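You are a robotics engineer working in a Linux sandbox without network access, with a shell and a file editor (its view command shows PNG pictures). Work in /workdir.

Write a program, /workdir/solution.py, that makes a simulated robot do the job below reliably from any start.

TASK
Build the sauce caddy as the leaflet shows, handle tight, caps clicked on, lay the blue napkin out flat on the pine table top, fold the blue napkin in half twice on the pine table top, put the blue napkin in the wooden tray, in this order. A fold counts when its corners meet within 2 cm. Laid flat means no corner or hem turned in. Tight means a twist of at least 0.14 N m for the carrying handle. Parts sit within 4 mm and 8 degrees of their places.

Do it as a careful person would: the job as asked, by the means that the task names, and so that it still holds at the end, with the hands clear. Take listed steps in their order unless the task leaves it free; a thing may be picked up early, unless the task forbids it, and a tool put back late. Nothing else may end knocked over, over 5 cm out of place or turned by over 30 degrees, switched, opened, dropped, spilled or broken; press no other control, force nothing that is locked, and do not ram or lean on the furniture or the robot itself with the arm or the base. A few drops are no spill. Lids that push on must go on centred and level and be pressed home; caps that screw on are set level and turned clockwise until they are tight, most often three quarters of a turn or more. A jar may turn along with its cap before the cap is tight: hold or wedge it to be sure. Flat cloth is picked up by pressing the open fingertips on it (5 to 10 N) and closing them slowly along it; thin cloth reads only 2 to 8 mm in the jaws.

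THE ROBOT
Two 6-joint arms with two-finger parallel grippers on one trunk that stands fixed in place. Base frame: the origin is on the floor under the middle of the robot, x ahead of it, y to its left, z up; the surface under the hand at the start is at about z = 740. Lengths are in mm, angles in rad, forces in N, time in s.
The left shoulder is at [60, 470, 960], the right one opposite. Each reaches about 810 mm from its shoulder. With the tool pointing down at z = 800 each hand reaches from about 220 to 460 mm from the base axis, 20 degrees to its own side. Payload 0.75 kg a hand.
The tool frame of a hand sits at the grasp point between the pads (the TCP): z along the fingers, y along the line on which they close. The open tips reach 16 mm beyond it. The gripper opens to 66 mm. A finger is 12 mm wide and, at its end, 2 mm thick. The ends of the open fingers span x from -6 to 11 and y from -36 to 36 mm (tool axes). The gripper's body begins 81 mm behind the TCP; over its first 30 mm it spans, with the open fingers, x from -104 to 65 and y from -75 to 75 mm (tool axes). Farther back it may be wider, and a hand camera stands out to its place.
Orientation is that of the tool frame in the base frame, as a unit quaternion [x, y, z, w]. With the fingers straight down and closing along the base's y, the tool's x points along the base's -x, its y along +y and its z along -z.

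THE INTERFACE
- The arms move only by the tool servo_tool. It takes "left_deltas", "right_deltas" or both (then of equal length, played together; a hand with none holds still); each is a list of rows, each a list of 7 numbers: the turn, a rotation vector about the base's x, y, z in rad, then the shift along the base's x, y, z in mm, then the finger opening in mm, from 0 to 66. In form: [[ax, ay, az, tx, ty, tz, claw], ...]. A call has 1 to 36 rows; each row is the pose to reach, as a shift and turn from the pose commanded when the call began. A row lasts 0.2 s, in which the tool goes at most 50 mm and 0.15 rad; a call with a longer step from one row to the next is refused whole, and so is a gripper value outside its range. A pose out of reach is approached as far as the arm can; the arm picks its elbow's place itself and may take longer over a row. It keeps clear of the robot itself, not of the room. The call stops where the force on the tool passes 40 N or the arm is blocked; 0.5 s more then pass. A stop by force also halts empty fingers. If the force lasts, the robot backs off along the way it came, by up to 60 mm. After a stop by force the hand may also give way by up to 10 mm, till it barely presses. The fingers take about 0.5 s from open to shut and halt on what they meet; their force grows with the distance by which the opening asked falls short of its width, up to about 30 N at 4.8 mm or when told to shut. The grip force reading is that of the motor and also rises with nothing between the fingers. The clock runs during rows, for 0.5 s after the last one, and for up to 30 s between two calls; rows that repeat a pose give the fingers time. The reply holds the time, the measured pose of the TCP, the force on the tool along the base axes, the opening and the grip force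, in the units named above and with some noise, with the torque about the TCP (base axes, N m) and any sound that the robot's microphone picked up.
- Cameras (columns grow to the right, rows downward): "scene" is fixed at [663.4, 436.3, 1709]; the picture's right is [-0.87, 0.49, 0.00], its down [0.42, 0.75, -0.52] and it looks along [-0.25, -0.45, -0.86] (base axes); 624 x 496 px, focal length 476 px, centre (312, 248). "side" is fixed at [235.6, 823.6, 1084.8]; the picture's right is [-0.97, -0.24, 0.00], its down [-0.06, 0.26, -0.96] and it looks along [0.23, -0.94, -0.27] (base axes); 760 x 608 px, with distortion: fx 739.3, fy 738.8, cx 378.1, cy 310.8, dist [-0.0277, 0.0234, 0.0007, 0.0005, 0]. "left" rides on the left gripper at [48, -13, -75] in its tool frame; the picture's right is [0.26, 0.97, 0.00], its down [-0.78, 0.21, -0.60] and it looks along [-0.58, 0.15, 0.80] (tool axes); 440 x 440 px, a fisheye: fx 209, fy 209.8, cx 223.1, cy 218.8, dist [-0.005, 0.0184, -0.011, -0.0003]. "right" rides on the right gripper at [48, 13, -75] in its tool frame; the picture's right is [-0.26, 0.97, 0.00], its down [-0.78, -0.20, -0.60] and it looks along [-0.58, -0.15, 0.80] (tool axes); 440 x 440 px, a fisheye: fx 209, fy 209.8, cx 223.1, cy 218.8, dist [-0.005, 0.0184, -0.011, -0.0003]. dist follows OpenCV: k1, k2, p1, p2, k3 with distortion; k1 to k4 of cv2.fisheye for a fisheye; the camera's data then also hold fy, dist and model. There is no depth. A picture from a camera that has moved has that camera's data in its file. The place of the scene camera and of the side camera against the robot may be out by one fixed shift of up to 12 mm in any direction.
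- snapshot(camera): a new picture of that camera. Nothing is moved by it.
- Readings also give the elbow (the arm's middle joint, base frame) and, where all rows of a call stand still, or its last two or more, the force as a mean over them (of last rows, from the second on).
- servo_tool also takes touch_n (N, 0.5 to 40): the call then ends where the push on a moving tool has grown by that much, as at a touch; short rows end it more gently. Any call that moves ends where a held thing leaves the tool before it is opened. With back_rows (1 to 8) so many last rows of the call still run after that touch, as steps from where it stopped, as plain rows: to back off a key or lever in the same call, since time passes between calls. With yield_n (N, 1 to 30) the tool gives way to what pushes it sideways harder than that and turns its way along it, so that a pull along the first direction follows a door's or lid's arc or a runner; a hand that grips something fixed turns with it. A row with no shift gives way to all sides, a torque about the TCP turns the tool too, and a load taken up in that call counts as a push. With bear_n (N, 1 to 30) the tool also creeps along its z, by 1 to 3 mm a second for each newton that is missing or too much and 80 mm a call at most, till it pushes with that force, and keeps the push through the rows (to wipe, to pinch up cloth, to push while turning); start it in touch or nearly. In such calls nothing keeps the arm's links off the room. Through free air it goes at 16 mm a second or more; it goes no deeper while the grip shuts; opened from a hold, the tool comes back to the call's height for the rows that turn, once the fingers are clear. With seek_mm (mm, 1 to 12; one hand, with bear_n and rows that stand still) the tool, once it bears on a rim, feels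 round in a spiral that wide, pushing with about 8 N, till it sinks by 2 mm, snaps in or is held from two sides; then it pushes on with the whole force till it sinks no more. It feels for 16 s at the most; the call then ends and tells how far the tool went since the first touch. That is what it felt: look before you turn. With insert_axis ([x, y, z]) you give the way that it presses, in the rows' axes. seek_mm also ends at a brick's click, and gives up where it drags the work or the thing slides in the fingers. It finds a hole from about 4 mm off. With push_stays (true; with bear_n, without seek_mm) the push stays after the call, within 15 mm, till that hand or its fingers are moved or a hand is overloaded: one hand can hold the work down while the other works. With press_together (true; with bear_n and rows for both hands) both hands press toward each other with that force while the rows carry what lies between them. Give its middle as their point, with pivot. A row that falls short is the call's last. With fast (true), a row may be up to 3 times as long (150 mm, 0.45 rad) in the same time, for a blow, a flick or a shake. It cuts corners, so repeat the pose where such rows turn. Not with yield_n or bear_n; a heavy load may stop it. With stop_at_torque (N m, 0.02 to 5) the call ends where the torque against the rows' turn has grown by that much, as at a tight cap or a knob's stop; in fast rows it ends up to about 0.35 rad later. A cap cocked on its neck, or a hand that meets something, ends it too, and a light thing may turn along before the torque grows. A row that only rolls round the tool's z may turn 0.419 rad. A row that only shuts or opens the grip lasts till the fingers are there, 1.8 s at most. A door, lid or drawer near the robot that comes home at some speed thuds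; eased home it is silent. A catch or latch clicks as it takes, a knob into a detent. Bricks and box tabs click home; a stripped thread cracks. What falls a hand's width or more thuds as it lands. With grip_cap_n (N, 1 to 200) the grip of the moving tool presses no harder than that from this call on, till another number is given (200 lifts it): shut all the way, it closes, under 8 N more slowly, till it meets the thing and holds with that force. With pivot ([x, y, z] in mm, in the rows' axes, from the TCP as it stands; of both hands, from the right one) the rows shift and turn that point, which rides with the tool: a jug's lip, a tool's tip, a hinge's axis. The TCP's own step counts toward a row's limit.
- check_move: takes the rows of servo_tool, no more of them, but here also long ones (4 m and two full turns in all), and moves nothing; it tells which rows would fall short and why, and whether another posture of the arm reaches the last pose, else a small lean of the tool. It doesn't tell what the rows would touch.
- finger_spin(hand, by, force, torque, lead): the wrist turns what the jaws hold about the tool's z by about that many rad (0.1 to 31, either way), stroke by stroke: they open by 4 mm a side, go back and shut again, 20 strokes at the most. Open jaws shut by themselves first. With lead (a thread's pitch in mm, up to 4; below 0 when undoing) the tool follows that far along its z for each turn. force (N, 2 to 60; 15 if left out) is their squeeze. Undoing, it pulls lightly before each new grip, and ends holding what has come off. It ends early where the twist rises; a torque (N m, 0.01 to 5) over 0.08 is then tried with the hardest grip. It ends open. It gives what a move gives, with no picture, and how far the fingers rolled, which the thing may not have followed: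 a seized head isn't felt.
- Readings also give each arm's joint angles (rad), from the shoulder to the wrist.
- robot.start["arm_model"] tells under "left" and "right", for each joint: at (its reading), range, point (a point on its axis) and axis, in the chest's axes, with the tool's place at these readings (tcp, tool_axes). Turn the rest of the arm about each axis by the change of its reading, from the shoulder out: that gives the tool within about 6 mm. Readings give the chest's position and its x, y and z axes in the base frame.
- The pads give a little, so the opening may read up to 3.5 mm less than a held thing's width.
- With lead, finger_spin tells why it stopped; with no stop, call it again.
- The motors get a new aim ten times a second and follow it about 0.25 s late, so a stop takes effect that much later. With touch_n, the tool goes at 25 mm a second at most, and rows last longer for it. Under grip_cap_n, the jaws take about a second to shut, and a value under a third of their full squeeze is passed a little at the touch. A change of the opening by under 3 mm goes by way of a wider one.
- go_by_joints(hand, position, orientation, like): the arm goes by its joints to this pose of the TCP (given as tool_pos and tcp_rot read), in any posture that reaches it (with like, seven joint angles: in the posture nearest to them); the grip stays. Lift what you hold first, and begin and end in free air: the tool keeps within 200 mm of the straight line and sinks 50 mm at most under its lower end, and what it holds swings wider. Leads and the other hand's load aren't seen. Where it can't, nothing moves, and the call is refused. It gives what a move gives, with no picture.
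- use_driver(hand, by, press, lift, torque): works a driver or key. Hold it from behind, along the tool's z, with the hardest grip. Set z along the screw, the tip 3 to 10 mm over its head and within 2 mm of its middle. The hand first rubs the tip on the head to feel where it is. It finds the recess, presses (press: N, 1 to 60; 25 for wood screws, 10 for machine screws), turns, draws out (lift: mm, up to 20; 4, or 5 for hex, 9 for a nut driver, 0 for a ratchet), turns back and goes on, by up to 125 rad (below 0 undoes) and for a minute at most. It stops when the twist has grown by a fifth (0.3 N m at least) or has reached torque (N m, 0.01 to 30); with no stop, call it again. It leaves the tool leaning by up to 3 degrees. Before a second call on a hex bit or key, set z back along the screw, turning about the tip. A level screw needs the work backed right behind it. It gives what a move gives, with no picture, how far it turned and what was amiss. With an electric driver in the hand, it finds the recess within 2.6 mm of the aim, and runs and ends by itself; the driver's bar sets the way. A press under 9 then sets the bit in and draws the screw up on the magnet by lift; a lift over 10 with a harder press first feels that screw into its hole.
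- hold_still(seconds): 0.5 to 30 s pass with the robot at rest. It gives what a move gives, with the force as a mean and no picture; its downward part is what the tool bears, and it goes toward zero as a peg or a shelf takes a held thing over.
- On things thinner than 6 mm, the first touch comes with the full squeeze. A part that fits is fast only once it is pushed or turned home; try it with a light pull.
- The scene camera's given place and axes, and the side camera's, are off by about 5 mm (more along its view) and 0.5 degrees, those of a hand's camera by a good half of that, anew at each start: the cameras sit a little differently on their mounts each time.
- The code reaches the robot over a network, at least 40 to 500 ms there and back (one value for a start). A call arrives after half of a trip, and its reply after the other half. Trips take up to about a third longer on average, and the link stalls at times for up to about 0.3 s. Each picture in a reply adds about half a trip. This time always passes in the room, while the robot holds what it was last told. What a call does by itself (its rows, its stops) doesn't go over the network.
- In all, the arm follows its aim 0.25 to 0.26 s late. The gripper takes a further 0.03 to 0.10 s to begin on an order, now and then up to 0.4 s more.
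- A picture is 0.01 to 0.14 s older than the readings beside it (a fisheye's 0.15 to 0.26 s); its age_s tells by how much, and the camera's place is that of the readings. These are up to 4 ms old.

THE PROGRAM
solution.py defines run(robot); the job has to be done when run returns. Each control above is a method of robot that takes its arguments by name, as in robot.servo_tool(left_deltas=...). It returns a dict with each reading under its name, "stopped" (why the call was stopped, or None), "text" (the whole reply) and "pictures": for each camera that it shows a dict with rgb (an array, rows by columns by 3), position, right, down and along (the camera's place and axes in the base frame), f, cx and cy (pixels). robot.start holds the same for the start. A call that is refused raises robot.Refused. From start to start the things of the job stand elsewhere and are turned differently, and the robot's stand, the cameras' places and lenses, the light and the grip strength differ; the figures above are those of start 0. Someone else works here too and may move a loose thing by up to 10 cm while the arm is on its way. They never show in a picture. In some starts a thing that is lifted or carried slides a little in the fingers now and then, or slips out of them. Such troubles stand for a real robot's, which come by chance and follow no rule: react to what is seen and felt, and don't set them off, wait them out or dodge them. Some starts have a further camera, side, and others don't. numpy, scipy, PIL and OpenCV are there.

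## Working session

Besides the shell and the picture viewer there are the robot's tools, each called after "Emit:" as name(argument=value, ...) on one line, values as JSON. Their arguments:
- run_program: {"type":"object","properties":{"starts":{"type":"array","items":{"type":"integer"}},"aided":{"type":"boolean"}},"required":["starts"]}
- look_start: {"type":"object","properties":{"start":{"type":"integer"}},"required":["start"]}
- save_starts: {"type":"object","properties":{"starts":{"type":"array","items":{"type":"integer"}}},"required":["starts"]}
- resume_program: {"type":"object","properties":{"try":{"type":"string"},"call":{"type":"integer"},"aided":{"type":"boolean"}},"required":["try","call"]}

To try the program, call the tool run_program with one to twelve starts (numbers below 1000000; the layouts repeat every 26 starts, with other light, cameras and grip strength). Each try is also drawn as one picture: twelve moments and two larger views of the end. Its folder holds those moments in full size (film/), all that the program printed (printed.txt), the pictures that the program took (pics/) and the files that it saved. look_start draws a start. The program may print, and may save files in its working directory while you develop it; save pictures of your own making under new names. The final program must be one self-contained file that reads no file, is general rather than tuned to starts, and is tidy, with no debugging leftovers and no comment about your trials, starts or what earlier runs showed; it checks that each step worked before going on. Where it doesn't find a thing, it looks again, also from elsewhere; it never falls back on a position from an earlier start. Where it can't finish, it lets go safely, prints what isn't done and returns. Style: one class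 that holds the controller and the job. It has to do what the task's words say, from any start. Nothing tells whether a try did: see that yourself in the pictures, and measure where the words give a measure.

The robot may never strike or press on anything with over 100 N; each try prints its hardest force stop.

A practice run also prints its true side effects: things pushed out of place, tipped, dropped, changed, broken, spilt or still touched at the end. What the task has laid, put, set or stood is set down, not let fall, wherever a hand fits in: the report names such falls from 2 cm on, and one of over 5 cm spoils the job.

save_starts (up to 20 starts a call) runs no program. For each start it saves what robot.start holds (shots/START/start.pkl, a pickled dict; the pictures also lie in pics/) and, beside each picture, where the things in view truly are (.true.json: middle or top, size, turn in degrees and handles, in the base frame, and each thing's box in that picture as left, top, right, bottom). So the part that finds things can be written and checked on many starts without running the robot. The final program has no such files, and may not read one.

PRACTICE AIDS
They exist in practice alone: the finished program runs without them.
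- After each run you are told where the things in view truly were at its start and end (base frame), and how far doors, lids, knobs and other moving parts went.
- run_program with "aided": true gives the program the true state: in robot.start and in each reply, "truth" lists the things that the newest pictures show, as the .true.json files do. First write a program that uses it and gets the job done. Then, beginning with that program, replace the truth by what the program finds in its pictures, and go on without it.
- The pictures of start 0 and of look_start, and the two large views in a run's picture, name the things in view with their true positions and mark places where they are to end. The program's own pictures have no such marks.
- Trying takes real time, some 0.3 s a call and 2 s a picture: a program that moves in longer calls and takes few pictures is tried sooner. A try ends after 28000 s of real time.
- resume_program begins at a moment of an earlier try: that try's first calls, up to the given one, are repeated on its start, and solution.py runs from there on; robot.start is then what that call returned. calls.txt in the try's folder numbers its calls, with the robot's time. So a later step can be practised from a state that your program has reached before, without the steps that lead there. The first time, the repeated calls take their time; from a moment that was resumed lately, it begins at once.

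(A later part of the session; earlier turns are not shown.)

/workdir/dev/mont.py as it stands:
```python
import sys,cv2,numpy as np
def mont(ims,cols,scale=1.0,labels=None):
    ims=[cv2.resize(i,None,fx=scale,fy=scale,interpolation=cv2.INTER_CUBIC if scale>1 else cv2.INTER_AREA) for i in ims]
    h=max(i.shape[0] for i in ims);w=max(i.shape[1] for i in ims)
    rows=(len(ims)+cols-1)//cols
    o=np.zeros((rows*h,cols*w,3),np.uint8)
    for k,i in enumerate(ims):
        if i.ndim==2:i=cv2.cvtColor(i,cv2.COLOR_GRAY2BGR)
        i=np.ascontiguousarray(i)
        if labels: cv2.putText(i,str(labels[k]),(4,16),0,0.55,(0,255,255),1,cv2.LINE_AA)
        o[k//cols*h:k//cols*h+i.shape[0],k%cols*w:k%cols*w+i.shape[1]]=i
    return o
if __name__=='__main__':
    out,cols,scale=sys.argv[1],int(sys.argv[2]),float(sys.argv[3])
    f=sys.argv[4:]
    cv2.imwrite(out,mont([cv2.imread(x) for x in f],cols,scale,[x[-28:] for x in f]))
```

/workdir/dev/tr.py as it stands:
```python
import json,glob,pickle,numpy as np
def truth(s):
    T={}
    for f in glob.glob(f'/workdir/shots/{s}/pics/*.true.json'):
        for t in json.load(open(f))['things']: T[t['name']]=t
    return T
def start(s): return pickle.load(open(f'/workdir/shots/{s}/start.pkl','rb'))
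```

```bash
cd /workdir/dev; python3 -c "
from tr import *
names=set()
for s in range(15,28):
    T=truth(s); names|=set(T)
    def c(n):
        return '%4d,%4d'%tuple(T[n].get('centre',T[n].get('top'))[:2]) if n in T else '    --   '
    print('%2d'%s,'cad',c('sauce caddy'),'%4d'%T['sauce caddy']['yaw'],'B',*[c(k+' squeeze bottle') for k in ('red','yellow','green')],'S',c('salt shaker'),'H',c('carrying handle'),'C',*[c(k+' nozzle cap') for k in ('red','yellow','green')],'N',c('blue napkin'),'T',c('tray'),c('pine table top'))
print(names)
for s in range(40):
    S=start(s);T=truth(s)
    p=S['pictures']['scene'];q=S['pictures'].get('side')
    print(s,S['left_tool_pos'],S['right_tool_pos'],S['chest position'],p['position'],p['f'],p.get('model'),p['rgb'].shape,q['position'],q['f'],q['rgb'].shape,S['pictures']['left']['f'],S['pictures']['left'].get('model'),T['blue napkin'].get('lies_open'),T['tray']['top'] if 'tray' in T else None)
print(set(tuple([n]+t['size']) for s in range(40) for n,t in truth(s).items() if 'size' in t))
"
```

```text
15 cad  383, 394   91 B  456, 217  317, 252  571, 471 S  515,  31 H  367, -52 C  565, 277  416, 509  588, 122 N  477, 109 T  405,-315     --   
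16 cad  363, 178   -6 B  610, 235  580, 150  587,  63 S  685,-239 H  588,-113 C  523, 303  390,  41  410, -54 N  473,-130 T  456,-428  590,-100
17 cad  441, 328  -90 B  591, 390  397,  54  538,  40 S  475,-187 H  572, -95 C  462, 111  560, 100  617,  69 N  466, -13 T  548,-403  590, -50
18 cad  338, 195  -87 B  340,  18  548, 317  497, 211 S  541,-206 H  477,-239 C  502,  35  313,-102  555,-134 N  428,-140 T  613,-490  540,-150
19 cad  386, 328  -64 B  336,  -7  586, 157  597, 318 S  469,-132 H  388,-152 C  565, 459  406,  58  647, 389 N  482,  42 T  409,-306  590,   0
20 cad  339, 420 -105 B  486, 490  332, 267  320, 561 S  678,-213 H  686,  12 C  548, 367  501, 174  583, 263 N  383,  47 T  420,-124  540, 100
21 cad  356, 178   96 B  483, 232  425, 345  591, 224 S  616,-339 H  478,-255 C  550,  70  627, 327  386,  -1 N  478,  -1 T  387,-413  590, -50
22 cad  391, 423  109 B  415, 252  537, 415  296,   5 S  610,-117 H  404, -93 C  492, 155  533, 287  573, 153 N  480,  43 T  601,-428  590,   0
23 cad  380, 206   80 B  603, 260  603, 471  639,  47 S  583,-181 H  558, -63 C  514, 250  522, 185  573, 374 N  449,   5 T  450,-473  590,   0
24 cad  392, 395  -31 B  626, 147  540, 263  656, 239 S  415,-129 H  637,-158 C  398, 120  602, 381  469, 132 N  417, -35 T  514,-374  590,   0
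25 cad  371, 106   35 B  365, 259  622, -46  575, 273 S  512,-233 H  603,-161 C  411, 355  521,  66  390, -37 N  459, -74 T  463,-465  590,-100
26 cad  406, 265  -23 B  547, 212  523, 109  616, 304 S  754,-396 H  587,-167 C  348, -31  612,  -5  533, 290 N  478,-108 T  413,-430  590,-100
27 cad  386,  11  -73 B  558, -99  595, 194  623, -55 S  706,-372 H  342,-283 C  577, 118  445, 231  301,-149 N  463,-177 T  406,-464  590,-200
{'leaflet', 'yellow squeeze bottle', 'pine table top', 'carrying handle', 'green nozzle cap', 'tray', 'green squeeze bottle', 'red nozzle cap', 'salt shaker', 'blue napkin', 'wooden tray', 'red squeeze bottle', 'sauce caddy', 'yellow nozzle cap'}
0 [328.2, 129.3, 1013.9] [384.4, -224.6, 986.1] [0.2, 0.1, 960.0] [ 663.4  436.3 1709. ] 476.0 None (496, 624, 3) [ 235.6  823.6 1084.8] 739.3 (608, 760, 3) 209.0 fisheye 0.22 [413.0, -430.0, 745.0]
1 [347.9, 54.2, 1027.9] [379.8, -355.5, 993.6] [0.2, -0.1, 960.1] [ 723.5  501.7 1440.3] 541.2 None (496, 624, 3) [  214.2 -1015.   1058.1] 725.5 (608, 760, 3) 209.0 fisheye 0.27 [406.0, -464.0, 745.0]
2 [327.5, 130.9, 1024.7] [375.7, -180.6, 979.8] [0.0, 0.1, 959.9] [ 153.5 -869.1 1496.3] 538.5 None (496, 624, 3) [ 321.3  838.9 1202. ] 731.1 (608, 760, 3) 209.0 fisheye 0.2 [471.0, -493.0, 745.0]
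3 [377.0, 178.7, 995.9] [322.1, -719.0, 980.7] [0.1, -0.1, 960.1] [  11.6 -788.4 1605.7] 500.4 None (496, 624, 3) [  13.7 1460.7 1518.7] 804.3 (608, 760, 3) 209.0 fisheye 0.21 [409.0, -366.0, 745.0]
4 [321.2, 146.5, 1012.8] [273.9, -90.5, 1063.4] [0.1, 0.2, 959.9] [ 140.  -721.6 1519.6] 530.1 None (496, 624, 3) [-188.3 1498.9 1568.9] 804.3 (608, 760, 3) 209.0 fisheye 0.31 [435.0, -369.0, 745.0]
5 [367.6, 197.8, 1005.2] [275.9, -83.9, 1072.4] [0.1, -0.2, 959.8] [ 139.5 -855.7 1466.1] 658.7 None (496, 624, 3) [  82.7  829.8 1146.7] 804.3 (608, 760, 3) 209.0 fisheye 0.2 [548.0, -399.0, 745.0]
6 [305.0, 179.0, 1072.4] [331.3, -120.1, 1046.7] [-0.0, 0.1, 960.1] [ 304.7  730.4 1562.8] 453.3 None (496, 624, 3) [ 147.3 1259.5 1181.7] 804.3 (608, 760, 3) 209.0 fisheye 0.23 [535.0, -458.0, 745.0]
7 [340.6, 91.8, 980.2] [359.4, -212.2, 1048.4] [-0.0, 0.1, 959.9] [ 238.1  669.3 1574.5] 429.9 None (496, 624, 3) [  162.5 -1304.6  1338.5] 804.3 (608, 760, 3) 209.0 fisheye 0.19 [466.0, -341.0, 745.0]
8 [265.8, 114.7, 1066.8] [342.9, -80.0, 988.3] [-0.1, 0.0, 959.8] [  61.1  528.6 1628.9] 496.5 None (496, 624, 3) [ 109.   884.4 1099.4] 762.8 (608, 760, 3) 209.0 fisheye 0.19 [377.0, -354.0, 745.0]
9 [373.9, 185.4, 1015.4] [312.0, -164.8, 1070.9] [0.0, -0.2, 959.9] [ 738.7  678.8 1977.2] 610.5 None (496, 624, 3) [ 182.7  836.5 1201.8] 715.7 (608, 760, 3) 209.0 fisheye 0.2 [450.0, -498.0, 745.0]
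10 [331.9, 119.8, 980.7] [271.4, -98.5, 1064.3] [0.0, 0.0, 959.8] [ 229.1  833.9 1439.1] 554.4 None (496, 624, 3) [-338.4 1437.8 1583.7] 804.3 (608, 760, 3) 209.0 fisheye 0.21 [575.0, -419.0, 745.0]
11 [322.7, 144.4, 1003.1] [360.3, -209.4, 1042.7] [-0.1, -0.0, 960.2] [ 532.8 -678.5 1626.8] 479.9 None (496, 624, 3) [ -37.9 -811.4 1268.6] 737.5 (608, 760, 3) 209.0 fisheye 0.21 [378.0, -429.0, 745.0]
12 [338.3, 99.7, 1009.0] [372.1, -187.9, 1003.9] [-0.1, 0.1, 960.0] [ 169.6  698.8 1422. ] 507.2 None (496, 624, 3) [ 141.8 -860.1 1166.4] 663.9 (608, 760, 3) 209.0 fisheye 0.19 [399.0, -343.0, 745.0]
13 [317.0, 156.9, 1078.2] [335.4, -110.0, 1045.3] [-0.0, 0.0, 960.0] [ 720.8  972.  1775.9] 621.8 None (496, 624, 3) [  -75.3 -1174.3  1438.2] 804.3 (608, 760, 3) 209.0 fisheye 0.18 [425.0, -433.0, 745.0]
14 [344.2, 237.0, 1074.0] [284.1, -51.1, 1055.9] [0.1, 0.1, 960.0] [ 148.2 -804.3 1445.5] 551.0 None (496, 624, 3) [ 234.3  909.3 1069.5] 647.1 (608, 760, 3) 209.0 fisheye 0.19 [474.0, -403.0, 745.0]
15 [396.6, 273.5, 996.4] [343.2, -81.2, 1027.4] [-0.0, 0.1, 960.0] [-295.8 -577.4 1881.4] 681.4 None (496, 624, 3) [ 102.3  953.8 1074.7] 784.3 (608, 760, 3) 209.0 fisheye 0.22 [405.0, -315.0, 745.0]
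16 [340.5, 701.1, 1074.5] [261.4, -121.4, 1079.1] [-0.1, 0.0, 959.9] [  58.3 -837.  1491.9] 594.6 None (496, 624, 3) [-162.7 1302.9 1483.1] 804.3 (608, 760, 3) 209.0 fisheye 0.2 [456.0, -428.0, 745.0]
17 [334.7, 111.6, 1033.7] [327.4, -130.4, 1015.4] [0.0, 0.1, 960.2] [ 225.6  724.4 1503.2] 514.9 None (496, 624, 3) [  110.4 -1250.9  1459.6] 804.3 (608, 760, 3) 209.0 fisheye 0.2 [548.0, -403.0, 745.0]
18 [283.1, 56.9, 1054.0] [359.7, -211.4, 1052.2] [0.0, 0.0, 959.9] [ 569.5  756.4 1444.2] 580.7 None (496, 624, 3) [ -11.8  772.1 1208.9] 804.3 (608, 760, 3) 209.0 fisheye 0.19 [613.0, -490.0, 745.0]
19 [423.5, 342.7, 983.0] [286.2, -34.4, 1047.1] [-0.0, 0.0, 960.1] [ 148.3 -733.5 1373.1] 549.4 None (496, 624, 3) [ -145.3 -1493.8  1334.9] 804.3 (608, 760, 3) 209.0 fisheye 0.23 [409.0, -306.0, 745.0]
20 [368.2, 313.7, 1072.2] [352.0, 7.2, 954.7] [0.1, 0.2, 960.0] [ 177.3  986.  1378.7] 592.4 None (496, 624, 3) [-721.5 -982.2 1502.4] 804.3 (608, 760, 3) 209.0 fisheye 0.15 [420.0, -124.0, 745.0]
21 [333.7, 708.9, 1049.9] [260.1, -125.9, 1074.1] [-0.0, 0.1, 959.9] [ 324.4  972.8 1552.1] 681.4 None (496, 624, 3) [-220.4 1315.4 1342.9] 804.3 (608, 760, 3) 209.0 fisheye 0.21 [387.0, -413.0, 745.0]
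22 [308.1, 172.8, 1066.5] [279.0, -74.0, 1085.8] [-0.0, -0.1, 959.9] [ 114.   724.9 1617.1] 465.6 None (496, 624, 3) [   93.  -1004.3  1184.4] 744.5 (608, 760, 3) 209.0 fisheye 0.19 [601.0, -428.0, 745.0]
23 [376.7, 255.0, 1073.8] [341.2, -87.1, 1032.7] [0.1, 0.0, 959.8] [ 689.7  561.  1707.7] 421.2 None (496, 624, 3) [ -125.6 -1244.6  1323.4] 804.3 (608, 760, 3) 209.0 fisheye 0.2 [450.0, -473.0, 745.0]
24 [375.8, 283.3, 1040.8] [280.1, -66.7, 1064.1] [0.1, 0.1, 960.0] [ 739.6  490.2 1733.7] 512.3 None (496, 624, 3) [  75.1 1263.6 1205.6] 804.3 (608, 760, 3) 209.0 fisheye 0.25 [514.0, -374.0, 745.0]
25 [281.9, 59.5, 1048.2] [349.9, -228.4, 1084.5] [-0.1, -0.0, 959.8] [ 215.2  433.5 1729. ] 470.9 None (496, 624, 3) [ -111.9 -1307.9  1270.9] 804.3 (608, 760, 3) 209.0 fisheye 0.2 [463.0, -465.0, 745.0]
26 [324.9, 137.4, 1030.5] [266.4, -111.2, 1080.8] [-0.1, -0.1, 960.1] [ -16.9 -804.9 1396. ] 530.0 None (496, 624, 3) [ 113.8  760.  1184.6] 728.3 (608, 760, 3) 209.0 fisheye 0.22 [413.0, -430.0, 745.0]
27 [347.2, 58.2, 1018.4] [404.2, -269.3, 992.9] [-0.0, -0.0, 960.1] [-363.4  718.1 2054.7] 681.4 None (496, 624, 3) [  -89.5 -1235.7  1260.7] 804.3 (608, 760, 3) 209.0 fisheye 0.27 [406.0, -464.0, 745.0]
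28 [337.2, 102.2, 990.4] [312.6, -163.5, 1037.2] [0.1, -0.2, 960.0] [ 603.3  507.4 1674. ] 446.4 None (496, 624, 3) [ 108.4  795.2 1198.8] 776.8 (608, 760, 3) 209.0 fisheye 0.2 [471.0, -493.0, 745.0]
29 [270.7, 101.4, 1067.1] [374.5, -182.6, 990.8] [0.2, 0.0, 960.0] [ 191.9  698.1 1410.4] 471.8 None (496, 624, 3) [  39.7 -840.3 1092. ] 778.6 (608, 760, 3) 209.0 fisheye 0.21 [409.0, -366.0, 745.0]
30 [359.0, 213.9, 1052.8] [274.7, -87.5, 1081.0] [0.1, 0.1, 959.9] [ 422.7 -654.3 1655.1] 427.6 None (496, 624, 3) [ -44.6  257.2 2148.8] 804.3 (608, 760, 3) 209.0 fisheye 0.31 [436.0, -369.0, 745.0]
31 [308.1, 733.8, 1015.2] [333.9, -113.1, 1005.7] [-0.0, 0.1, 959.9] [ -97.2  588.7 1821.6] 681.4 None (496, 624, 3) [-188.2  995.2 1301.2] 804.3 (608, 760, 3) 209.0 fisheye 0.2 [548.0, -399.0, 745.0]
32 [352.0, 225.3, 1078.9] [332.1, -117.3, 1016.3] [-0.1, 0.0, 960.0] [ 129.5 -889.8 1443.8] 615.7 None (496, 624, 3) [  67.4 1158.2 1446.3] 804.3 (608, 760, 3) 209.0 fisheye 0.23 [535.0, -458.0, 745.0]
33 [279.4, 73.2, 1064.6] [373.5, -184.3, 978.7] [-0.1, -0.0, 960.1] [   20.4 -1133.6  1608.6] 681.4 None (496, 624, 3) [-123.2 1104.7 1300.3] 804.3 (608, 760, 3) 209.0 fisheye 0.19 [466.0, -341.0, 745.0]
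34 [376.7, 179.9, 985.0] [333.5, -113.1, 983.5] [-0.1, 0.2, 959.9] [ 783.5 -605.9 1532.2] 505.9 None (496, 624, 3) [ 211.4 -887.  1143.4] 712.7 (608, 760, 3) 209.0 fisheye 0.19 [377.0, -354.0, 745.0]
35 [331.0, 122.4, 1011.1] [409.2, -227.7, 996.4] [-0.2, -0.0, 960.1] [ 125.1  793.2 1897.5] 681.4 None (496, 624, 3) [ 122.8  825.2 1183.3] 724.9 (608, 760, 3) 209.0 fisheye 0.2 [449.0, -498.0, 745.0]
36 [332.4, 119.3, 1028.4] [334.3, -111.2, 1003.2] [-0.0, 0.0, 960.0] [ 725.8  541.6 1719.2] 542.9 None (496, 624, 3) [ -21.4  867.4 1157.7] 804.3 (608, 760, 3) 209.0 fisheye 0.21 [575.0, -419.0, 745.0]
37 [339.4, 96.3, 1023.5] [323.6, -139.1, 1009.0] [-0.1, -0.0, 959.9] [ 282.9 -615.1 1673.2] 502.4 None (496, 624, 3) [ 192.8  795.2 1194.4] 784.5 (608, 760, 3) 209.0 fisheye 0.21 [378.0, -429.0, 745.0]
38 [276.5, 83.7, 1073.6] [316.8, -156.0, 1055.8] [-0.1, -0.0, 960.0] [ 234.1 -700.  1510.8] 541.1 None (496, 624, 3) [  -79.3 -1594.   1158. ] 804.3 (608, 760, 3) 209.0 fisheye 0.19 [399.0, -343.0, 745.0]
39 [354.3, 221.9, 1058.0] [275.2, -86.5, 1053.5] [0.0, -0.2, 959.9] [ -85.8 -927.4 1793.5] 681.4 None (496, 624, 3) [ 119.4 -953.  1161.1] 746.2 (608, 760, 3) 209.0 fisheye 0.18 [426.0, -433.0, 745.0]
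{('green nozzle cap', 32.0, 32.0, 32.0), ('red nozzle cap', 32.0, 32.0, 32.0), ('red squeeze bottle', 45.0, 45.0, 95.0), ('salt shaker', 45.0, 45.0, 76.0), ('leaflet', 420.0, 193.0, 265.0), ('sauce caddy', 136.0, 136.0, 40.0), ('garlic bread', 88.0, 50.0, 20.0), ('pine table top', 1380.0, 680.0), ('carrying handle', 30.0, 30.0, 142.0), ('yellow nozzle cap', 32.0, 32.0, 32.0), ('wooden tray', 220.0, 220.0, 22.0), ('yellow squeeze bottle', 45.0, 45.0, 95.0), ('green squeeze bottle', 45.0, 45.0, 95.0), ('tray', 210.0, 210.0)}
```

```bash
cd /workdir; python3 dev/mont.py v/a.png 2 2 shots/{0,5}/pics/000_{left,right}.png; grep -h -o '{"name": "leaflet[^}]*}' shots/*/pics/*.true.json | head; grep -l leaflet shots/*/pics/*.true.json; python3 dev/mont.py v/b.png 2 1.2 shots/{1,8,14,29}/pics/000_side.png
```

```text
{"name": "leaflet", "centre": [705.0, 43.0, 873.0], "size": [420.0, 193.0, 265.0], "yaw": -94.0, "tilt": 0, "foot_top_z": [740.0, 1005.0], "box": [41, 231, 249, 402]}
{"name": "leaflet", "centre": [705.0, 43.0, 873.0], "size": [420.0, 193.0, 265.0], "yaw": -94.0, "tilt": 0, "foot_top_z": [740.0, 1005.0], "box": [221, 236, 381, 366]}
{"name": "leaflet", "centre": [705.0, 43.0, 873.0], "size": [420.0, 193.0, 265.0], "yaw": -94.0, "tilt": 0, "foot_top_z": [740.0, 1005.0], "box": [25, 107, 244, 361]}
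{"name": "leaflet", "centre": [705.0, 43.0, 873.0], "size": [420.0, 193.0, 265.0], "yaw": -94.0, "tilt": 0, "foot_top_z": [740.0, 1005.0], "box": [199, 212, 375, 390]}
{"name": "leaflet", "centre": [770.0, -80.0, 873.0], "size": [420.0, 193.0, 265.0], "yaw": -91.0, "tilt": 0, "foot_top_z": [740.0, 1005.0], "box": [23, 240, 198, 385]}
{"name": "leaflet", "centre": [770.0, -80.0, 873.0], "size": [420.0, 193.0, 265.0], "yaw": -91.0, "tilt": 0, "foot_top_z": [740.0, 1005.0], "box": [215, 227, 398, 383]}
{"name": "leaflet", "centre": [770.0, -80.0, 873.0], "size": [420.0, 193.0, 265.0], "yaw": -91.0, "tilt": 0, "foot_top_z": [740.0, 1005.0], "box": [67, 71, 266, 291]}
{"name": "leaflet", "centre": [770.0, -80.0, 873.0], "size": [420.0, 193.0, 265.0], "yaw": -91.0, "tilt": 0, "foot_top_z": [740.0, 1005.0], "box": [436, 132, 717, 395]}
{"name": "leaflet", "centre": [765.0, 161.0, 873.0], "size": [420.0, 193.0, 265.0], "yaw": -92.0, "tilt": 0, "foot_top_z": [740.0, 1005.0], "box": [48, 227, 234, 387]}
{"name": "leaflet", "centre": [765.0, 161.0, 873.0], "size": [420.0, 193.0, 265.0], "yaw": -92.0, "tilt": 0, "foot_top_z": [740.0, 1005.0], "box": [260, 224, 422, 369]}
shots/10/pics/000_left.true.json
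shots/10/pics/000_right.true.json
shots/10/pics/000_scene.true.json
shots/10/pics/000_side.true.json
shots/12/pics/000_left.true.json
shots/12/pics/000_right.true.json
shots/12/pics/000_scene.true.json
shots/12/pics/000_side.true.json
shots/15/pics/000_left.true.json
shots/15/pics/000_right.true.json
shots/15/pics/000_scene.true.json
shots/15/pics/000_side.true.json
shots/18/pics/000_left.true.json
shots/18/pics/000_right.true.json
shots/18/pics/000_scene.true.json
shots/18/pics/000_side.true.json
shots/19/pics/000_left.true.json
shots/19/pics/000_right.true.json
shots/19/pics/000_scene.true.json
shots/19/pics/000_side.true.json
shots/2/pics/000_left.true.json
shots/2/pics/000_right.true.json
shots/2/pics/000_scene.true.json
shots/2/pics/000_side.true.json
shots/20/pics/000_left.true.json
shots/20/pics/000_right.true.json
shots/20/pics/000_scene.true.json
shots/20/pics/000_side.true.json
shots/29/pics/000_left.true.json
shots/29/pics/000_right.true.json
shots/29/pics/000_scene.true.json
shots/29/pics/000_side.true.json
shots/34/pics/000_left.true.json
shots/34/pics/000_right.true.json
shots/34/pics/000_scene.true.json
shots/34/pics/000_side.true.json
shots/35/pics/000_left.true.json
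shots/35/pics/000_right.true.json
shots/35/pics/000_scene.true.json
shots/35/pics/000_side.true.json
shots/36/pics/000_left.true.json
shots/36/pics/000_right.true.json
shots/36/pics/000_scene.true.json
shots/36/pics/000_side.true.json
shots/5/pics/000_left.true.json
shots/5/pics/000_right.true.json
shots/5/pics/000_scene.true.json
shots/5/pics/000_side.true.json
```

View /workdir/v/a.png

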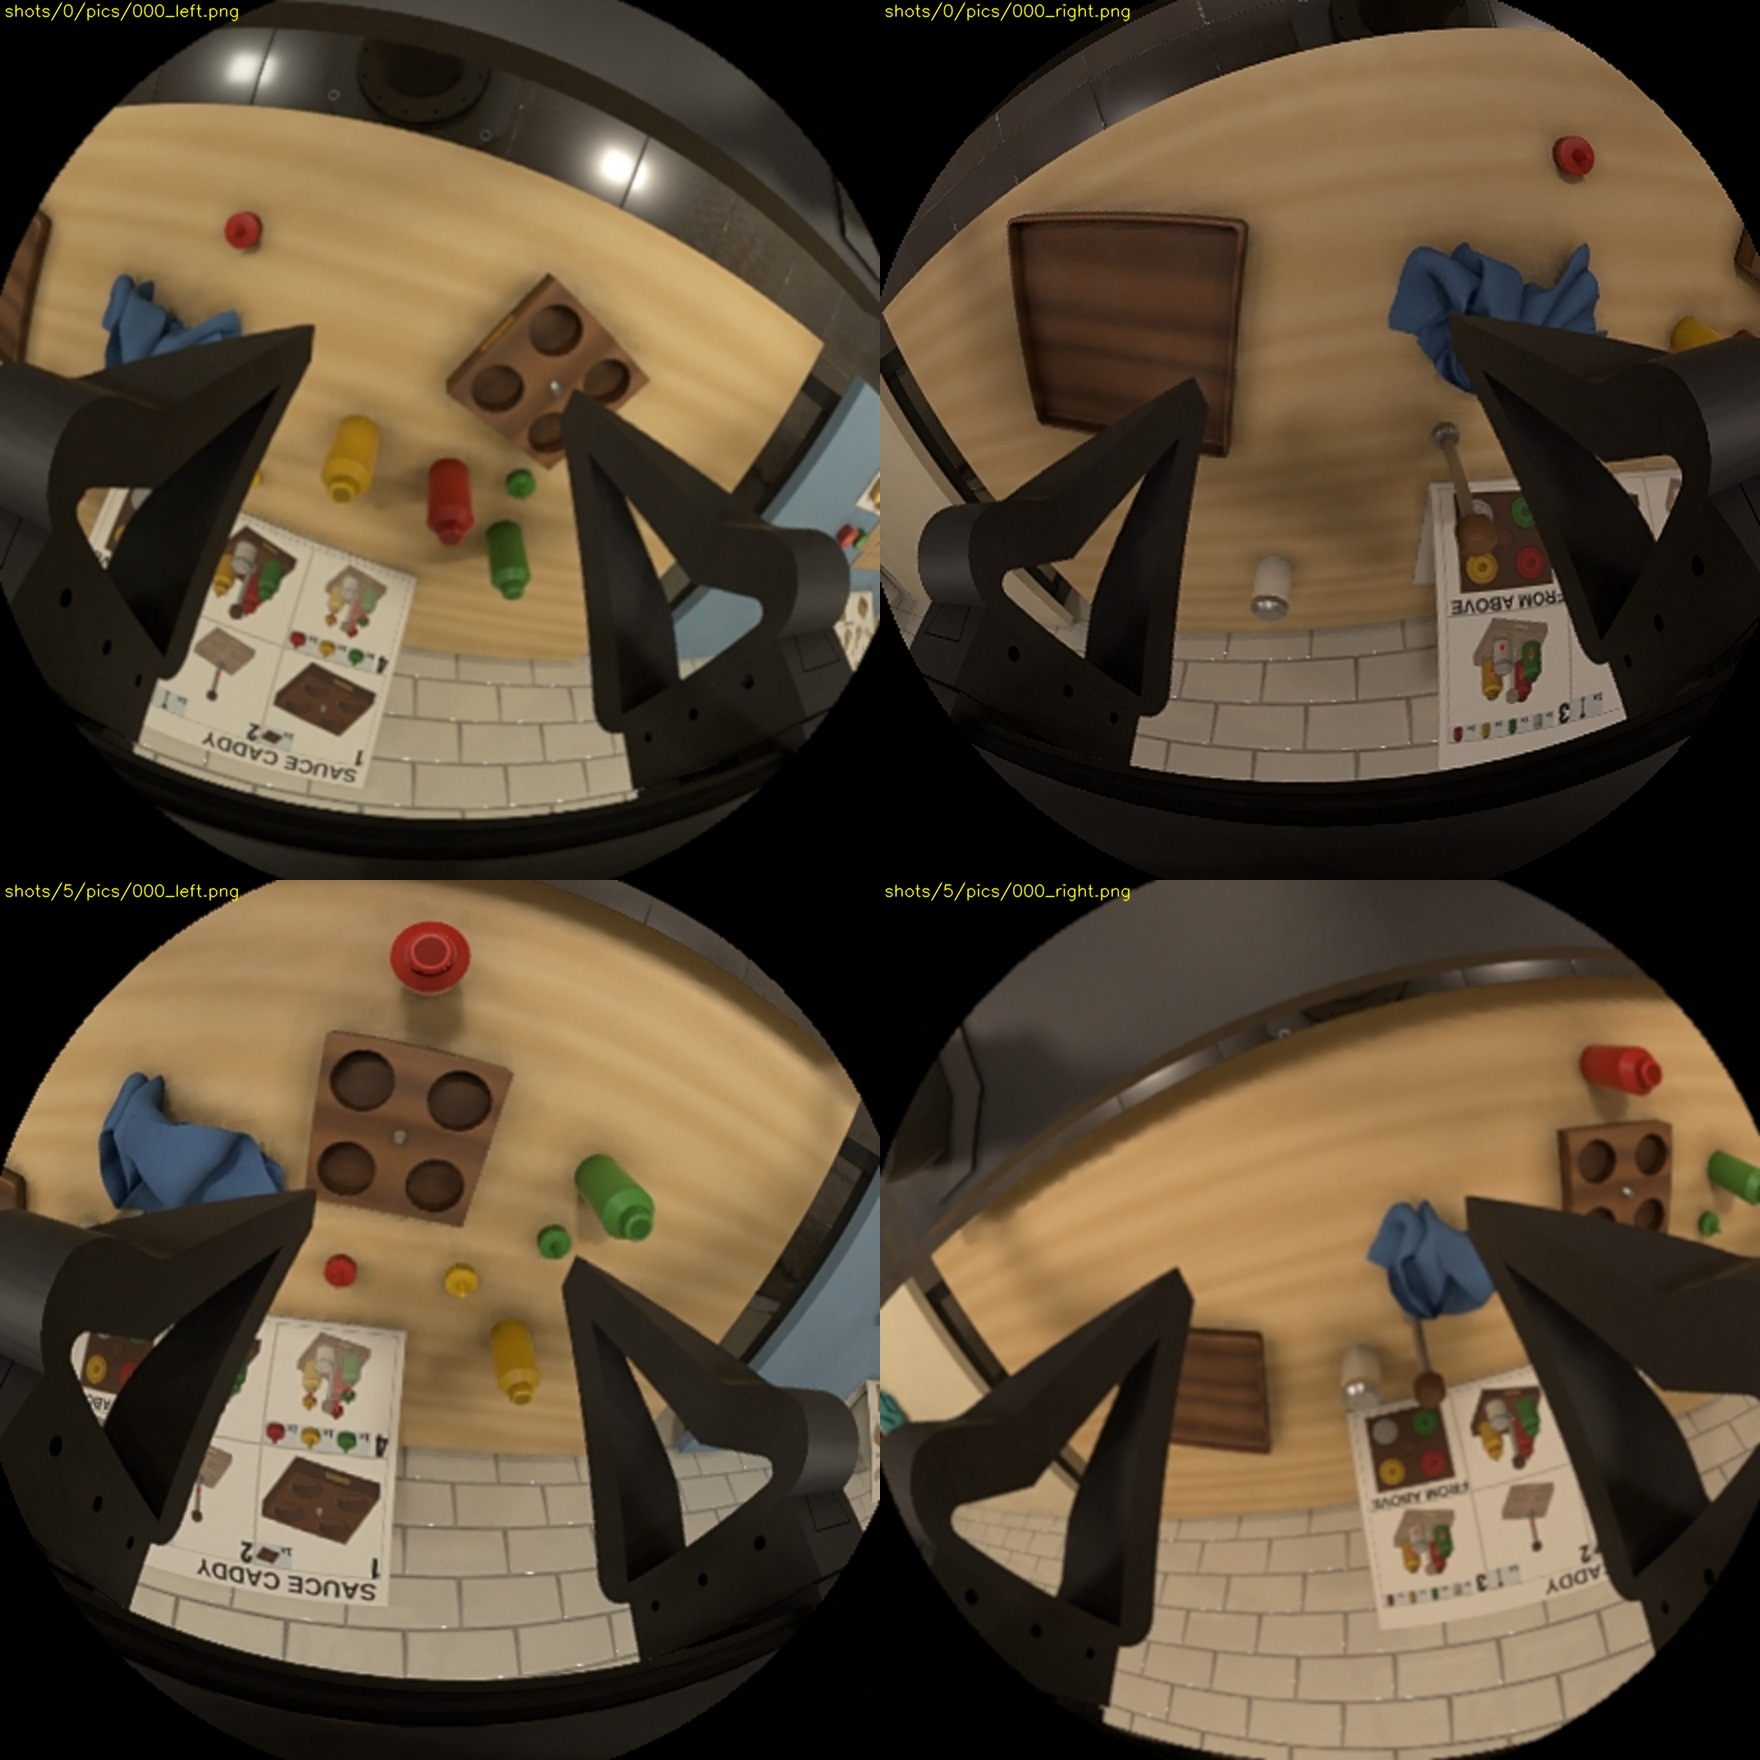

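View /workdir/v/b.png

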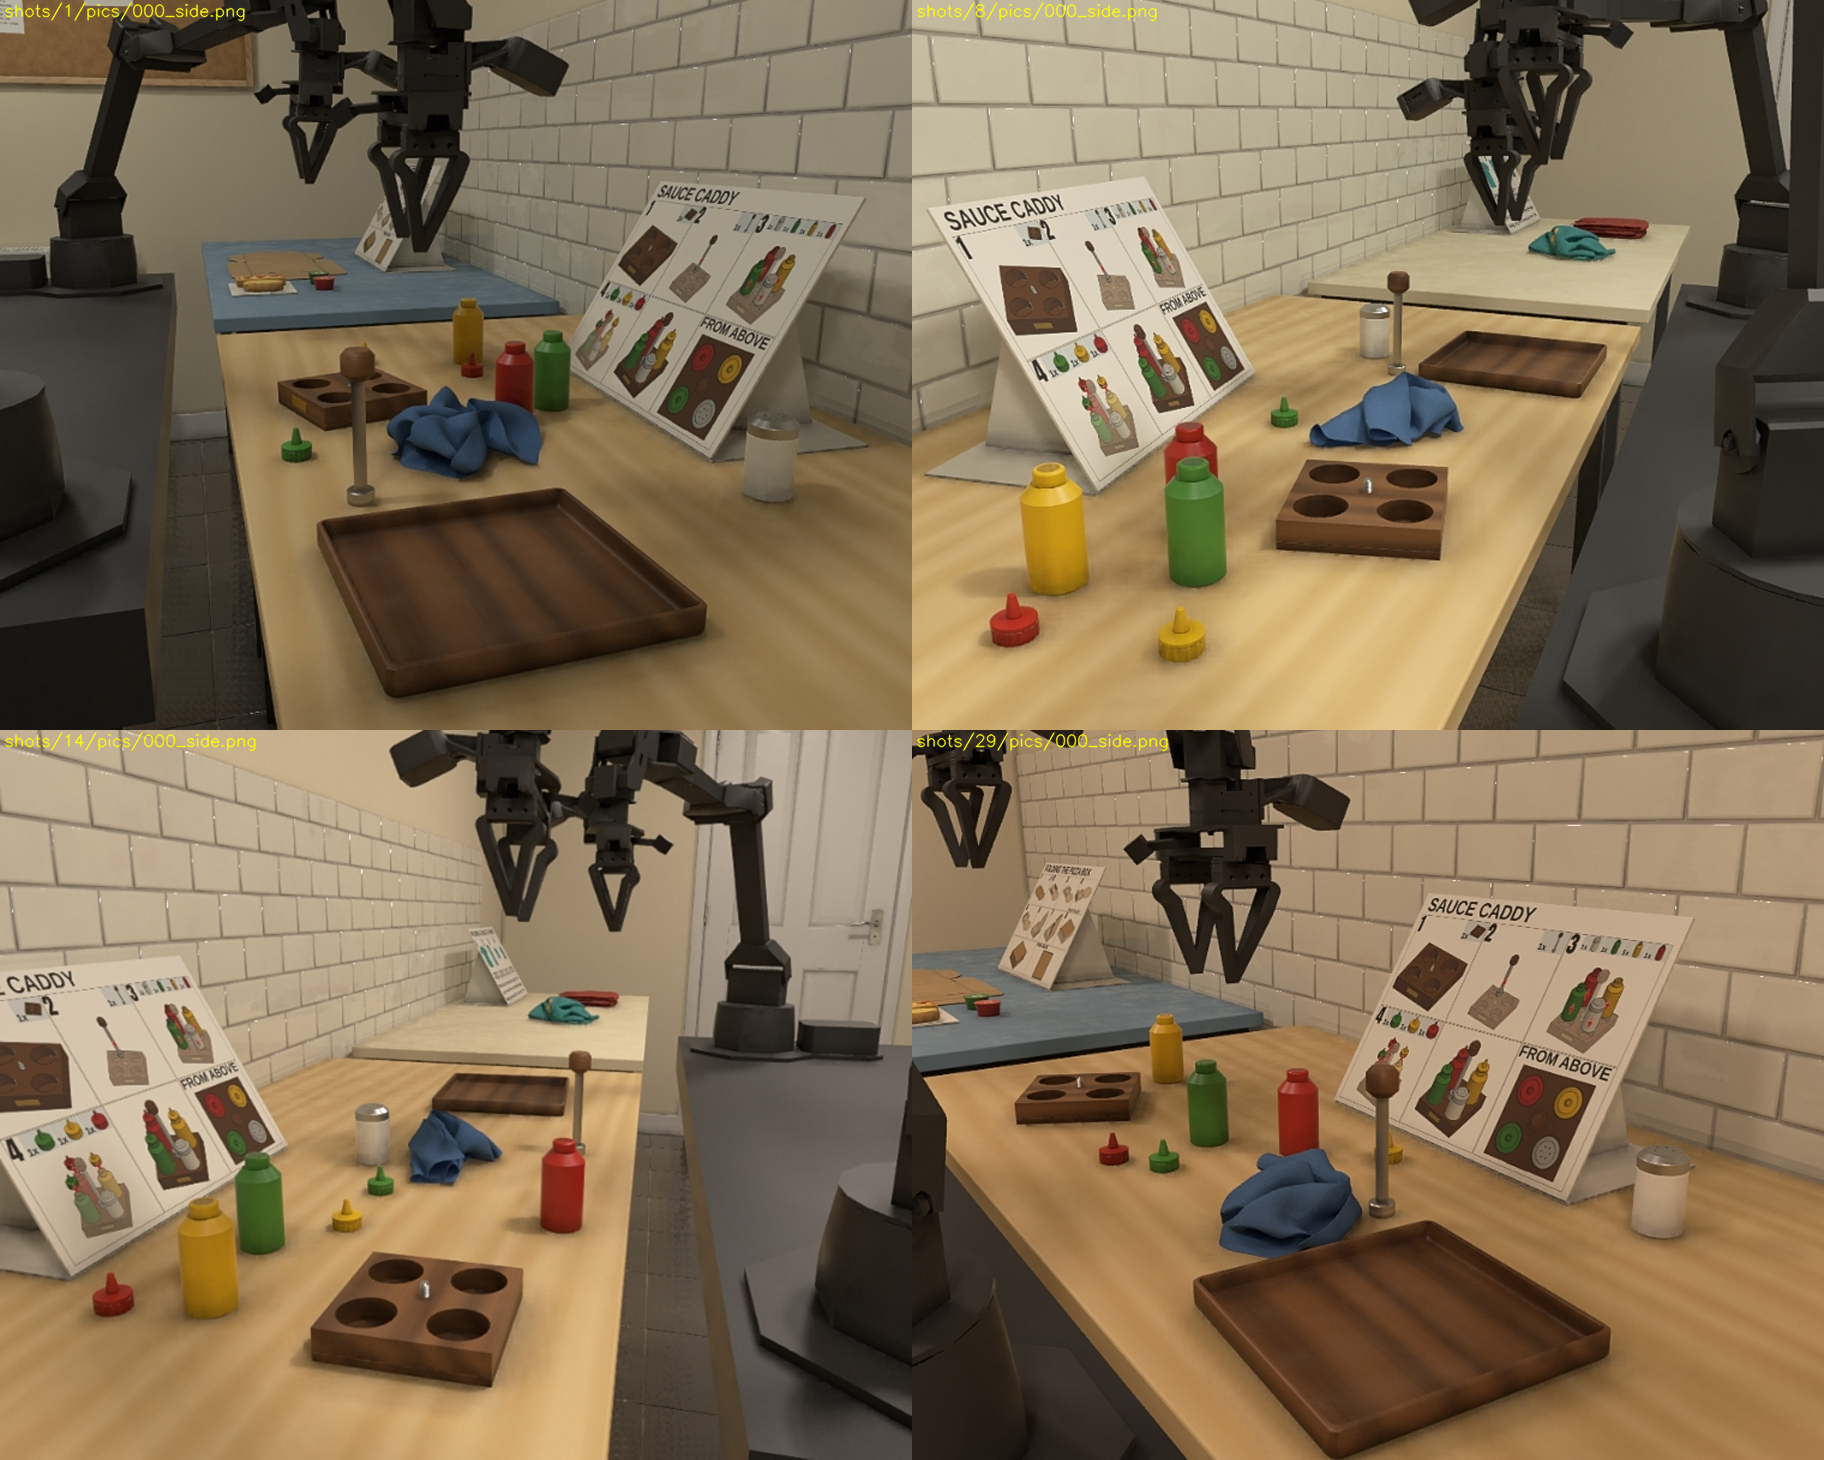

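```bash
cd /workdir; cat > solution.py <<'E'
import os,time,sys,pickle
import numpy as np
def run(robot):
    print(os.getcwd(), os.path.exists('/workdir/dev/tr.py'), [m for m in dir(robot) if not m.startswith('_')])
    t=time.time()
    r=robot.servo_tool(left_deltas=[[0,0,0,0,10*i,0,66] for i in range(1,11)])
    print(time.time()-t, r['text'], list(r), list(r['pictures']));t=time.time()
    r=robot.hold_still(seconds=5)
    print(time.time()-t, r['text'], list(r['pictures']));t=time.time()
    r=robot.snapshot(camera='left')
    print(time.time()-t, r['text'], list(r), list(r['pictures']));t=time.time()
    r=robot.snapshot(camera='scene')
    print(time.time()-t, r['text'], list(r['pictures']));t=time.time()
    r=robot.check_move(left_deltas=[[0,0,0,400,0,0,66]])
    print(time.time()-t, r);t=time.time()
    r=robot.servo_tool(left_deltas=[[0,0,0,0,-10*i,0,0] for i in range(1,11)])
    print(time.time()-t, r['text']);t=time.time()
    r=robot.servo_tool(left_deltas=[[0,0,0,0,0,0,0]])
    print(time.time()-t, r['text']);t=time.time()
    r=robot.snapshot(camera='left')
    r=robot.go_by_joints(hand='right',position=[400,-300,1000],orientation=[0,1,0,0])
    print(time.time()-t, r['text']);t=time.time()
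    print(r.get('truth'))
E
```

```text
(no output)
```

Emit:
run_program(starts=[0], aided=true)

```text
start 0: the program ran to its end; ended at 13 s after 9 calls; force stops 0; side effects: none; picture: runs/003_start0/film.png
truly, at the start (base frame, mm): sauce caddy middle [406.0, 265.0, 760.0], turned -23.0 degrees; red squeeze bottle middle [547.0, 212.0, 787.0], turned -126.0 degrees; yellow squeeze bottle middle [523.0, 109.0, 787.0], turned 123.0 degrees; green squeeze bottle middle [616.0, 304.0, 787.0], turned 75.0 degrees; salt shaker middle [754.0, -396.0, 778.0], turned 108.0 degrees; carrying handle middle [587.0, -167.0, 811.0], turned 38.0 degrees; red nozzle cap middle [348.0, -31.0, 756.0], turned 163.0 degrees; yellow nozzle cap middle [612.0, -5.0, 756.0], turned -83.0 degrees; green nozzle cap middle [533.0, 290.0, 756.0], turned 134.0 degrees; blue napkin middle [478.0, -108.0, 759.0], its own corners [[446.0, -89.0, 741.0], [471.0, -203.0, 743.0], [496.0, -9.0, 759.0], [458.0, -22.0, 740.0]], 22% lying open; pine table top top [590.0, -100.0, 740.0], turned 90.0 degrees; tray top [413.0, -430.0, 745.0], turned -114.0 degrees; wooden tray middle [413.0, -430.0, 751.0], turned -114.0 degrees
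truly, at the end (base frame, mm): sauce caddy middle [406.0, 265.0, 760.0], turned -23.0 degrees; red squeeze bottle middle [547.0, 212.0, 787.0], turned -126.0 degrees; yellow squeeze bottle middle [523.0, 109.0, 787.0], turned 123.0 degrees; green squeeze bottle middle [616.0, 304.0, 787.0], turned 75.0 degrees; salt shaker middle [754.0, -396.0, 778.0], turned 108.0 degrees; carrying handle middle [587.0, -167.0, 811.0], turned 38.0 degrees; red nozzle cap middle [348.0, -31.0, 756.0], turned 163.0 degrees; yellow nozzle cap middle [612.0, -5.0, 756.0], turned -83.0 degrees; green nozzle cap middle [533.0, 290.0, 756.0], turned 134.0 degrees; blue napkin middle [478.0, -108.0, 759.0], its own corners [[446.0, -89.0, 741.0], [471.0, -203.0, 743.0], [496.0, -9.0, 759.0], [458.0, -22.0, 740.0]], 22% lying open; pine table top top [590.0, -100.0, 740.0], turned 90.0 degrees; tray top [413.0, -430.0, 745.0], turned -114.0 degrees; wooden tray middle [413.0, -430.0, 751.0], turned -114.0 degrees

left_finger_gap: 0.2
left_gripper_force: 23.7
left_joint angles: [0.897, 0.262, 0.0, 1.377, 0.003, 1.515, 0.895]
left_elbow: [146.1, 362.5, 1231.4]
right_tool_pos: [400.2, -300.2, 989.7]
right_tcp_rot: [0.0, 1.0, -0.005, -0.011]
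right_ft_force: [3.7, 1.8, 0.3]
right_moment: [-0.05, 0.05, 0.0]
right_finger_gap: 66.0
right_gripper_force: 0.1
right_joint angles: [0.463, 0.108, 0.0, 1.672, 0.0, 1.388, 0.463]
right_elbow: [141.8, -431.6, 1250.1]
chest position: [0.2, 0.1, 960.0]
chest axes: [[1.0, 0.0, 0.0], [0.0, 1.0, 0.0], [0.0, 0.0, 1.0]]
[{'name': 'sauce caddy', 'centre': [406.0, 265.0, 760.0], 'size': [136.0, 136.0, 40.0], 'yaw': -23.0, 'tilt': 0, 'foot_top_z': [740.0, 780.0]}, {'name': 'red squeeze bottle', 'centre': [547.0, 212.0, 787.0], 'size': [45.0, 45.0, 95.0], 'yaw': -126.0, 'tilt': 0, 'foot_top_z': [740.0, 835.0]}, {'name': 'yellow squeeze bottle', 'centre': [523.0, 109.0, 787.0], 'size': [45.0, 45.0, 95.0], 'yaw': 123.0, 'tilt': 0, 'foot_top_z': [740.0, 835.0]}, {'name': 'green squeeze bottle', 'centre': [616.0, 304.0, 787.0], 'size': [45.0, 45.0, 95.0], 'yaw': 75.0, 'tilt': 0, 'foot_top_z': [740.0, 835.0]}, {'name': 'salt shaker', 'centre': [754.0, -396.0, 778.0], 'size': [45.0, 45.0, 76.0], 'yaw': 108.0, 'tilt': 0, 'foot_top_z': [740.0, 816.0]}, {'name': 'carrying handle', 'centre': [587.0, -167.0, 811.0], 'size': [30.0, 30.0, 142.0], 'yaw': 38.0, 'tilt': 0, 'foot_top_z': [740.0, 882.0]}, {'name': 'red nozzle cap', 'centre': [348.0, -31.0, 756.0], 'size': [32.0, 32.0, 32.0], 'yaw': 163.0, 'tilt': 0, 'foot_top_z': [740.0, 772.0]}, {'name': 'yellow nozzle cap', 'centre': [612.0, -5.0, 756.0], 'size': [32.0, 32.0, 32.0], 'yaw': -83.0, 'tilt': 0, 'foot_top_z': [740.0, 772.0]}, {'name': 'green nozzle cap', 'centre': [533.0, 290.0, 756.0], 'size': [32.0, 32.0, 32.0], 'yaw': 134.0, 'tilt': 0, 'foot_top_z': [740.0, 772.0]}, {'name': 'blue napkin', 'centre': [478.0, -108.0, 759.0], 'corners': [[419.0, -28.0, 751.0], [418.0, -180.0, 744.0], [534.0, -147.0, 753.0], [523.0, -6.0, 748.0]], 'top_z':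 801.0, 'own_corners': [[446.0, -89.0, 741.0], [471.0, -203.0, 743.0], [496.0, -9.0, 759.0], [458.0, -22.0, 740.0]], 'lies_open': 0.22}, {'name': 'pine table top', 'top': [590.0, -100.0, 740.0], 'size': [1380.0, 680.0], 'yaw': 90.0}, {'name': 'tray', 'top': [413.0, -430.0, 745.0], 'size': [210.0, 210.0], 'yaw': -114.0}, {'name': 'wooden tray', 'centre': [413.0, -430.0, 751.0], 'size': [220.0, 220.0, 22.0], 'yaw': -114.0, 'tilt': 0, 'foot_top_z': [740.0, 762.0]}]
```

```bash
cd /workdir; ls -R runs | head -50; grep -v -E "^(chest|right_|left_elbow)" runs/003_start0/printed.txt | cut -c1-700; cat runs/003_start0/calls.txt
```

```text
runs:
003_start0

runs/003_start0:
calls.txt
film
film.png
pics
printed.txt
solution.py

runs/003_start0/film:
00_0s.png
01_0s.png
02_8s.png
03_8s.png
04_8s.png
05_8s.png
06_8s.png
07_8s.png
08_8s.png
09_8s.png
10_13s.png
11_13s.png

runs/003_start0/pics:
000_left.json
000_left.png
000_right.json
000_right.png
000_scene.json
000_scene.png
000_side.json
000_side.png
004_left.json
004_left.png
005_scene.json
005_scene.png
009_left.json
009_left.png
/workdir/runs/003_start0 True ['Refused', 'start']
1.2802205085754395 t: 2.6
left_tool_pos: [328.5, 228.1, 1012.8]
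left_tcp_rot: [0.001, 1.0, 0.008, -0.01]
left_ft_force: [2.2, -1.4, 0.2]
left_moment: [0.08, 0.02, -0.02]
left_finger_gap: 66.2
left_gripper_force: 0.1
left_joint angles: [0.733, 0.035, 0.0, 1.688, 0.002, 1.443, 0.73]
left joints allow a turn about the tool's z of: [3.665, -2.269]
2.2310872077941895 t: 8.2
left_tool_pos: [328.0, 228.6, 1013.3]
left_tcp_rot: [0.001, 1.0, 0.007, -0.01]
left_ft_force: [1.9, -2.2, 0.3]
left_mean force: [2.57, -2.32, 0.5]
left_moment: [0.04, 0.07, -0.03]
left_finger_gap: 66.2
left_gripper_force: 0.0
left_joint angles: [0.731, 0.031, 0.0, 1.691, 0.002, 1.443, 0.728]
1.1091630458831787 taken ['stopped', 'text', 'taken', 'truth', 'pictures'] ['left']
0.6399025917053223 taken ['scene']
0.1726834774017334 {'stopped': None, 'text': 'left hand would fall short: row 1 (row 1: the arm is stretched; short by 180.0 mm and 0.0 rad; no clear posture reaches the last pose from here)', 'left hand would fall short': 'row 1 (row 1: the arm is stretched; short by 180.0 mm and 0.0 rad; no clear posture reaches the last pose from here)', 'truth': [{'name': 'sauce caddy', 'centre': [406.0, 265.0, 760.0], 'size': [136.0, 136.0, 40.0], 'yaw': -23.0, 'tilt': 0, 'foot_top_z': [740.0, 780.0]}, {'name': 'red squeeze bottle', 'centre': [547.0, 212.0, 787.0], 'size': [45.0, 45.0, 95.0], 'yaw': -126.0, 'tilt': 0, 'foot_top_z': [740.0, 835.0]}, {'name': 'yellow squeeze bottle', 'centre': [523.0, 109
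1.271003246307373 t: 11.2
left_tool_pos: [328.5, 132.2, 1013.9]
left_tcp_rot: [0.001, 1.0, 0.004, -0.005]
left_ft_force: [-2.9, 3.2, -1.3]
left_moment: [-0.07, -0.07, 0.0]
left_finger_gap: 0.2
left_gripper_force: 23.5
left_joint angles: [0.897, 0.26, 0.0, 1.381, 0.003, 1.513, 0.895]
left joints allow a turn about the tool's z of: [3.84, -2.094]
0.42180395126342773 t: 12.1
left_tool_pos: [328.7, 132.0, 1014.1]
left_tcp_rot: [0.001, 1.0, 0.004, -0.004]
left_ft_force: [-3.0, 3.5, -1.8]
left_mean force: [-2.72, 3.24, -1.79]
left_moment: [-0.08, -0.07, 0.02]
left_finger_gap: 0.2
left_gripper_force: 23.3
left_joint angles: [0.897, 0.262, 0.0, 1.379, 0.003, 1.515, 0.895]
left joints allow a turn about the tool's z of: [3.84, -2.094]
1.3548593521118164 t: 13.2
left_tool_pos: [328.7, 131.8, 1014.2]
left_tcp_rot: [0.001, 1.0, 0.004, -0.004]
left_ft_force: [-2.4, 2.7, -2.0]
left_moment: [-0.07, -0.07, -0.03]
left_finger_gap: 0.2
left_gripper_force: 23.7
left_joint angles: [0.897, 0.262, 0.0, 1.377, 0.003, 1.515, 0.895]
[{'name': 'sauce caddy', 'centre': [406.0, 265.0, 760.0], 'size': [136.0, 136.0, 40.0], 'yaw': -23.0, 'tilt': 0, 'foot_top_z': [740.0, 780.0]}, {'name': 'red squeeze bottle', 'centre': [547.0, 212.0, 787.0], 'size': [45.0, 45.0, 95.0], 'yaw': -126.0, 'tilt': 0, 'foot_top_z': [740.0, 835.0]}, {'name': 'yellow squeeze bottle', 'centre': [523.0, 109.0, 787.0], 'size': [45.0, 45.0, 95.0], 'yaw': 123.0, 'tilt': 0, 'foot_top_z': [740.0, 835.0]}, {'name': 'green squeeze bottle', 'centre': [616.0, 304.0, 787.0], 'size': [45.0, 45.0, 95.0], 'yaw': 75.0, 'tilt': 0, 'foot_top_z': [740.0, 835.0]}, {'name': 'salt shaker', 'centre': [754.0, -396.0, 778.0], 'size': [45.0, 45.0, 76.0], 'yaw': 108.0, 'tilt':
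1 2.6 s servo_tool
2 8.2 s hold_still
3 8.3 s snapshot
4 8.4 s snapshot
5 8.6 s check_move
6 11.2 s servo_tool
7 12.1 s servo_tool
8 12.2 s snapshot
9 13.2 s go_by_joints
```

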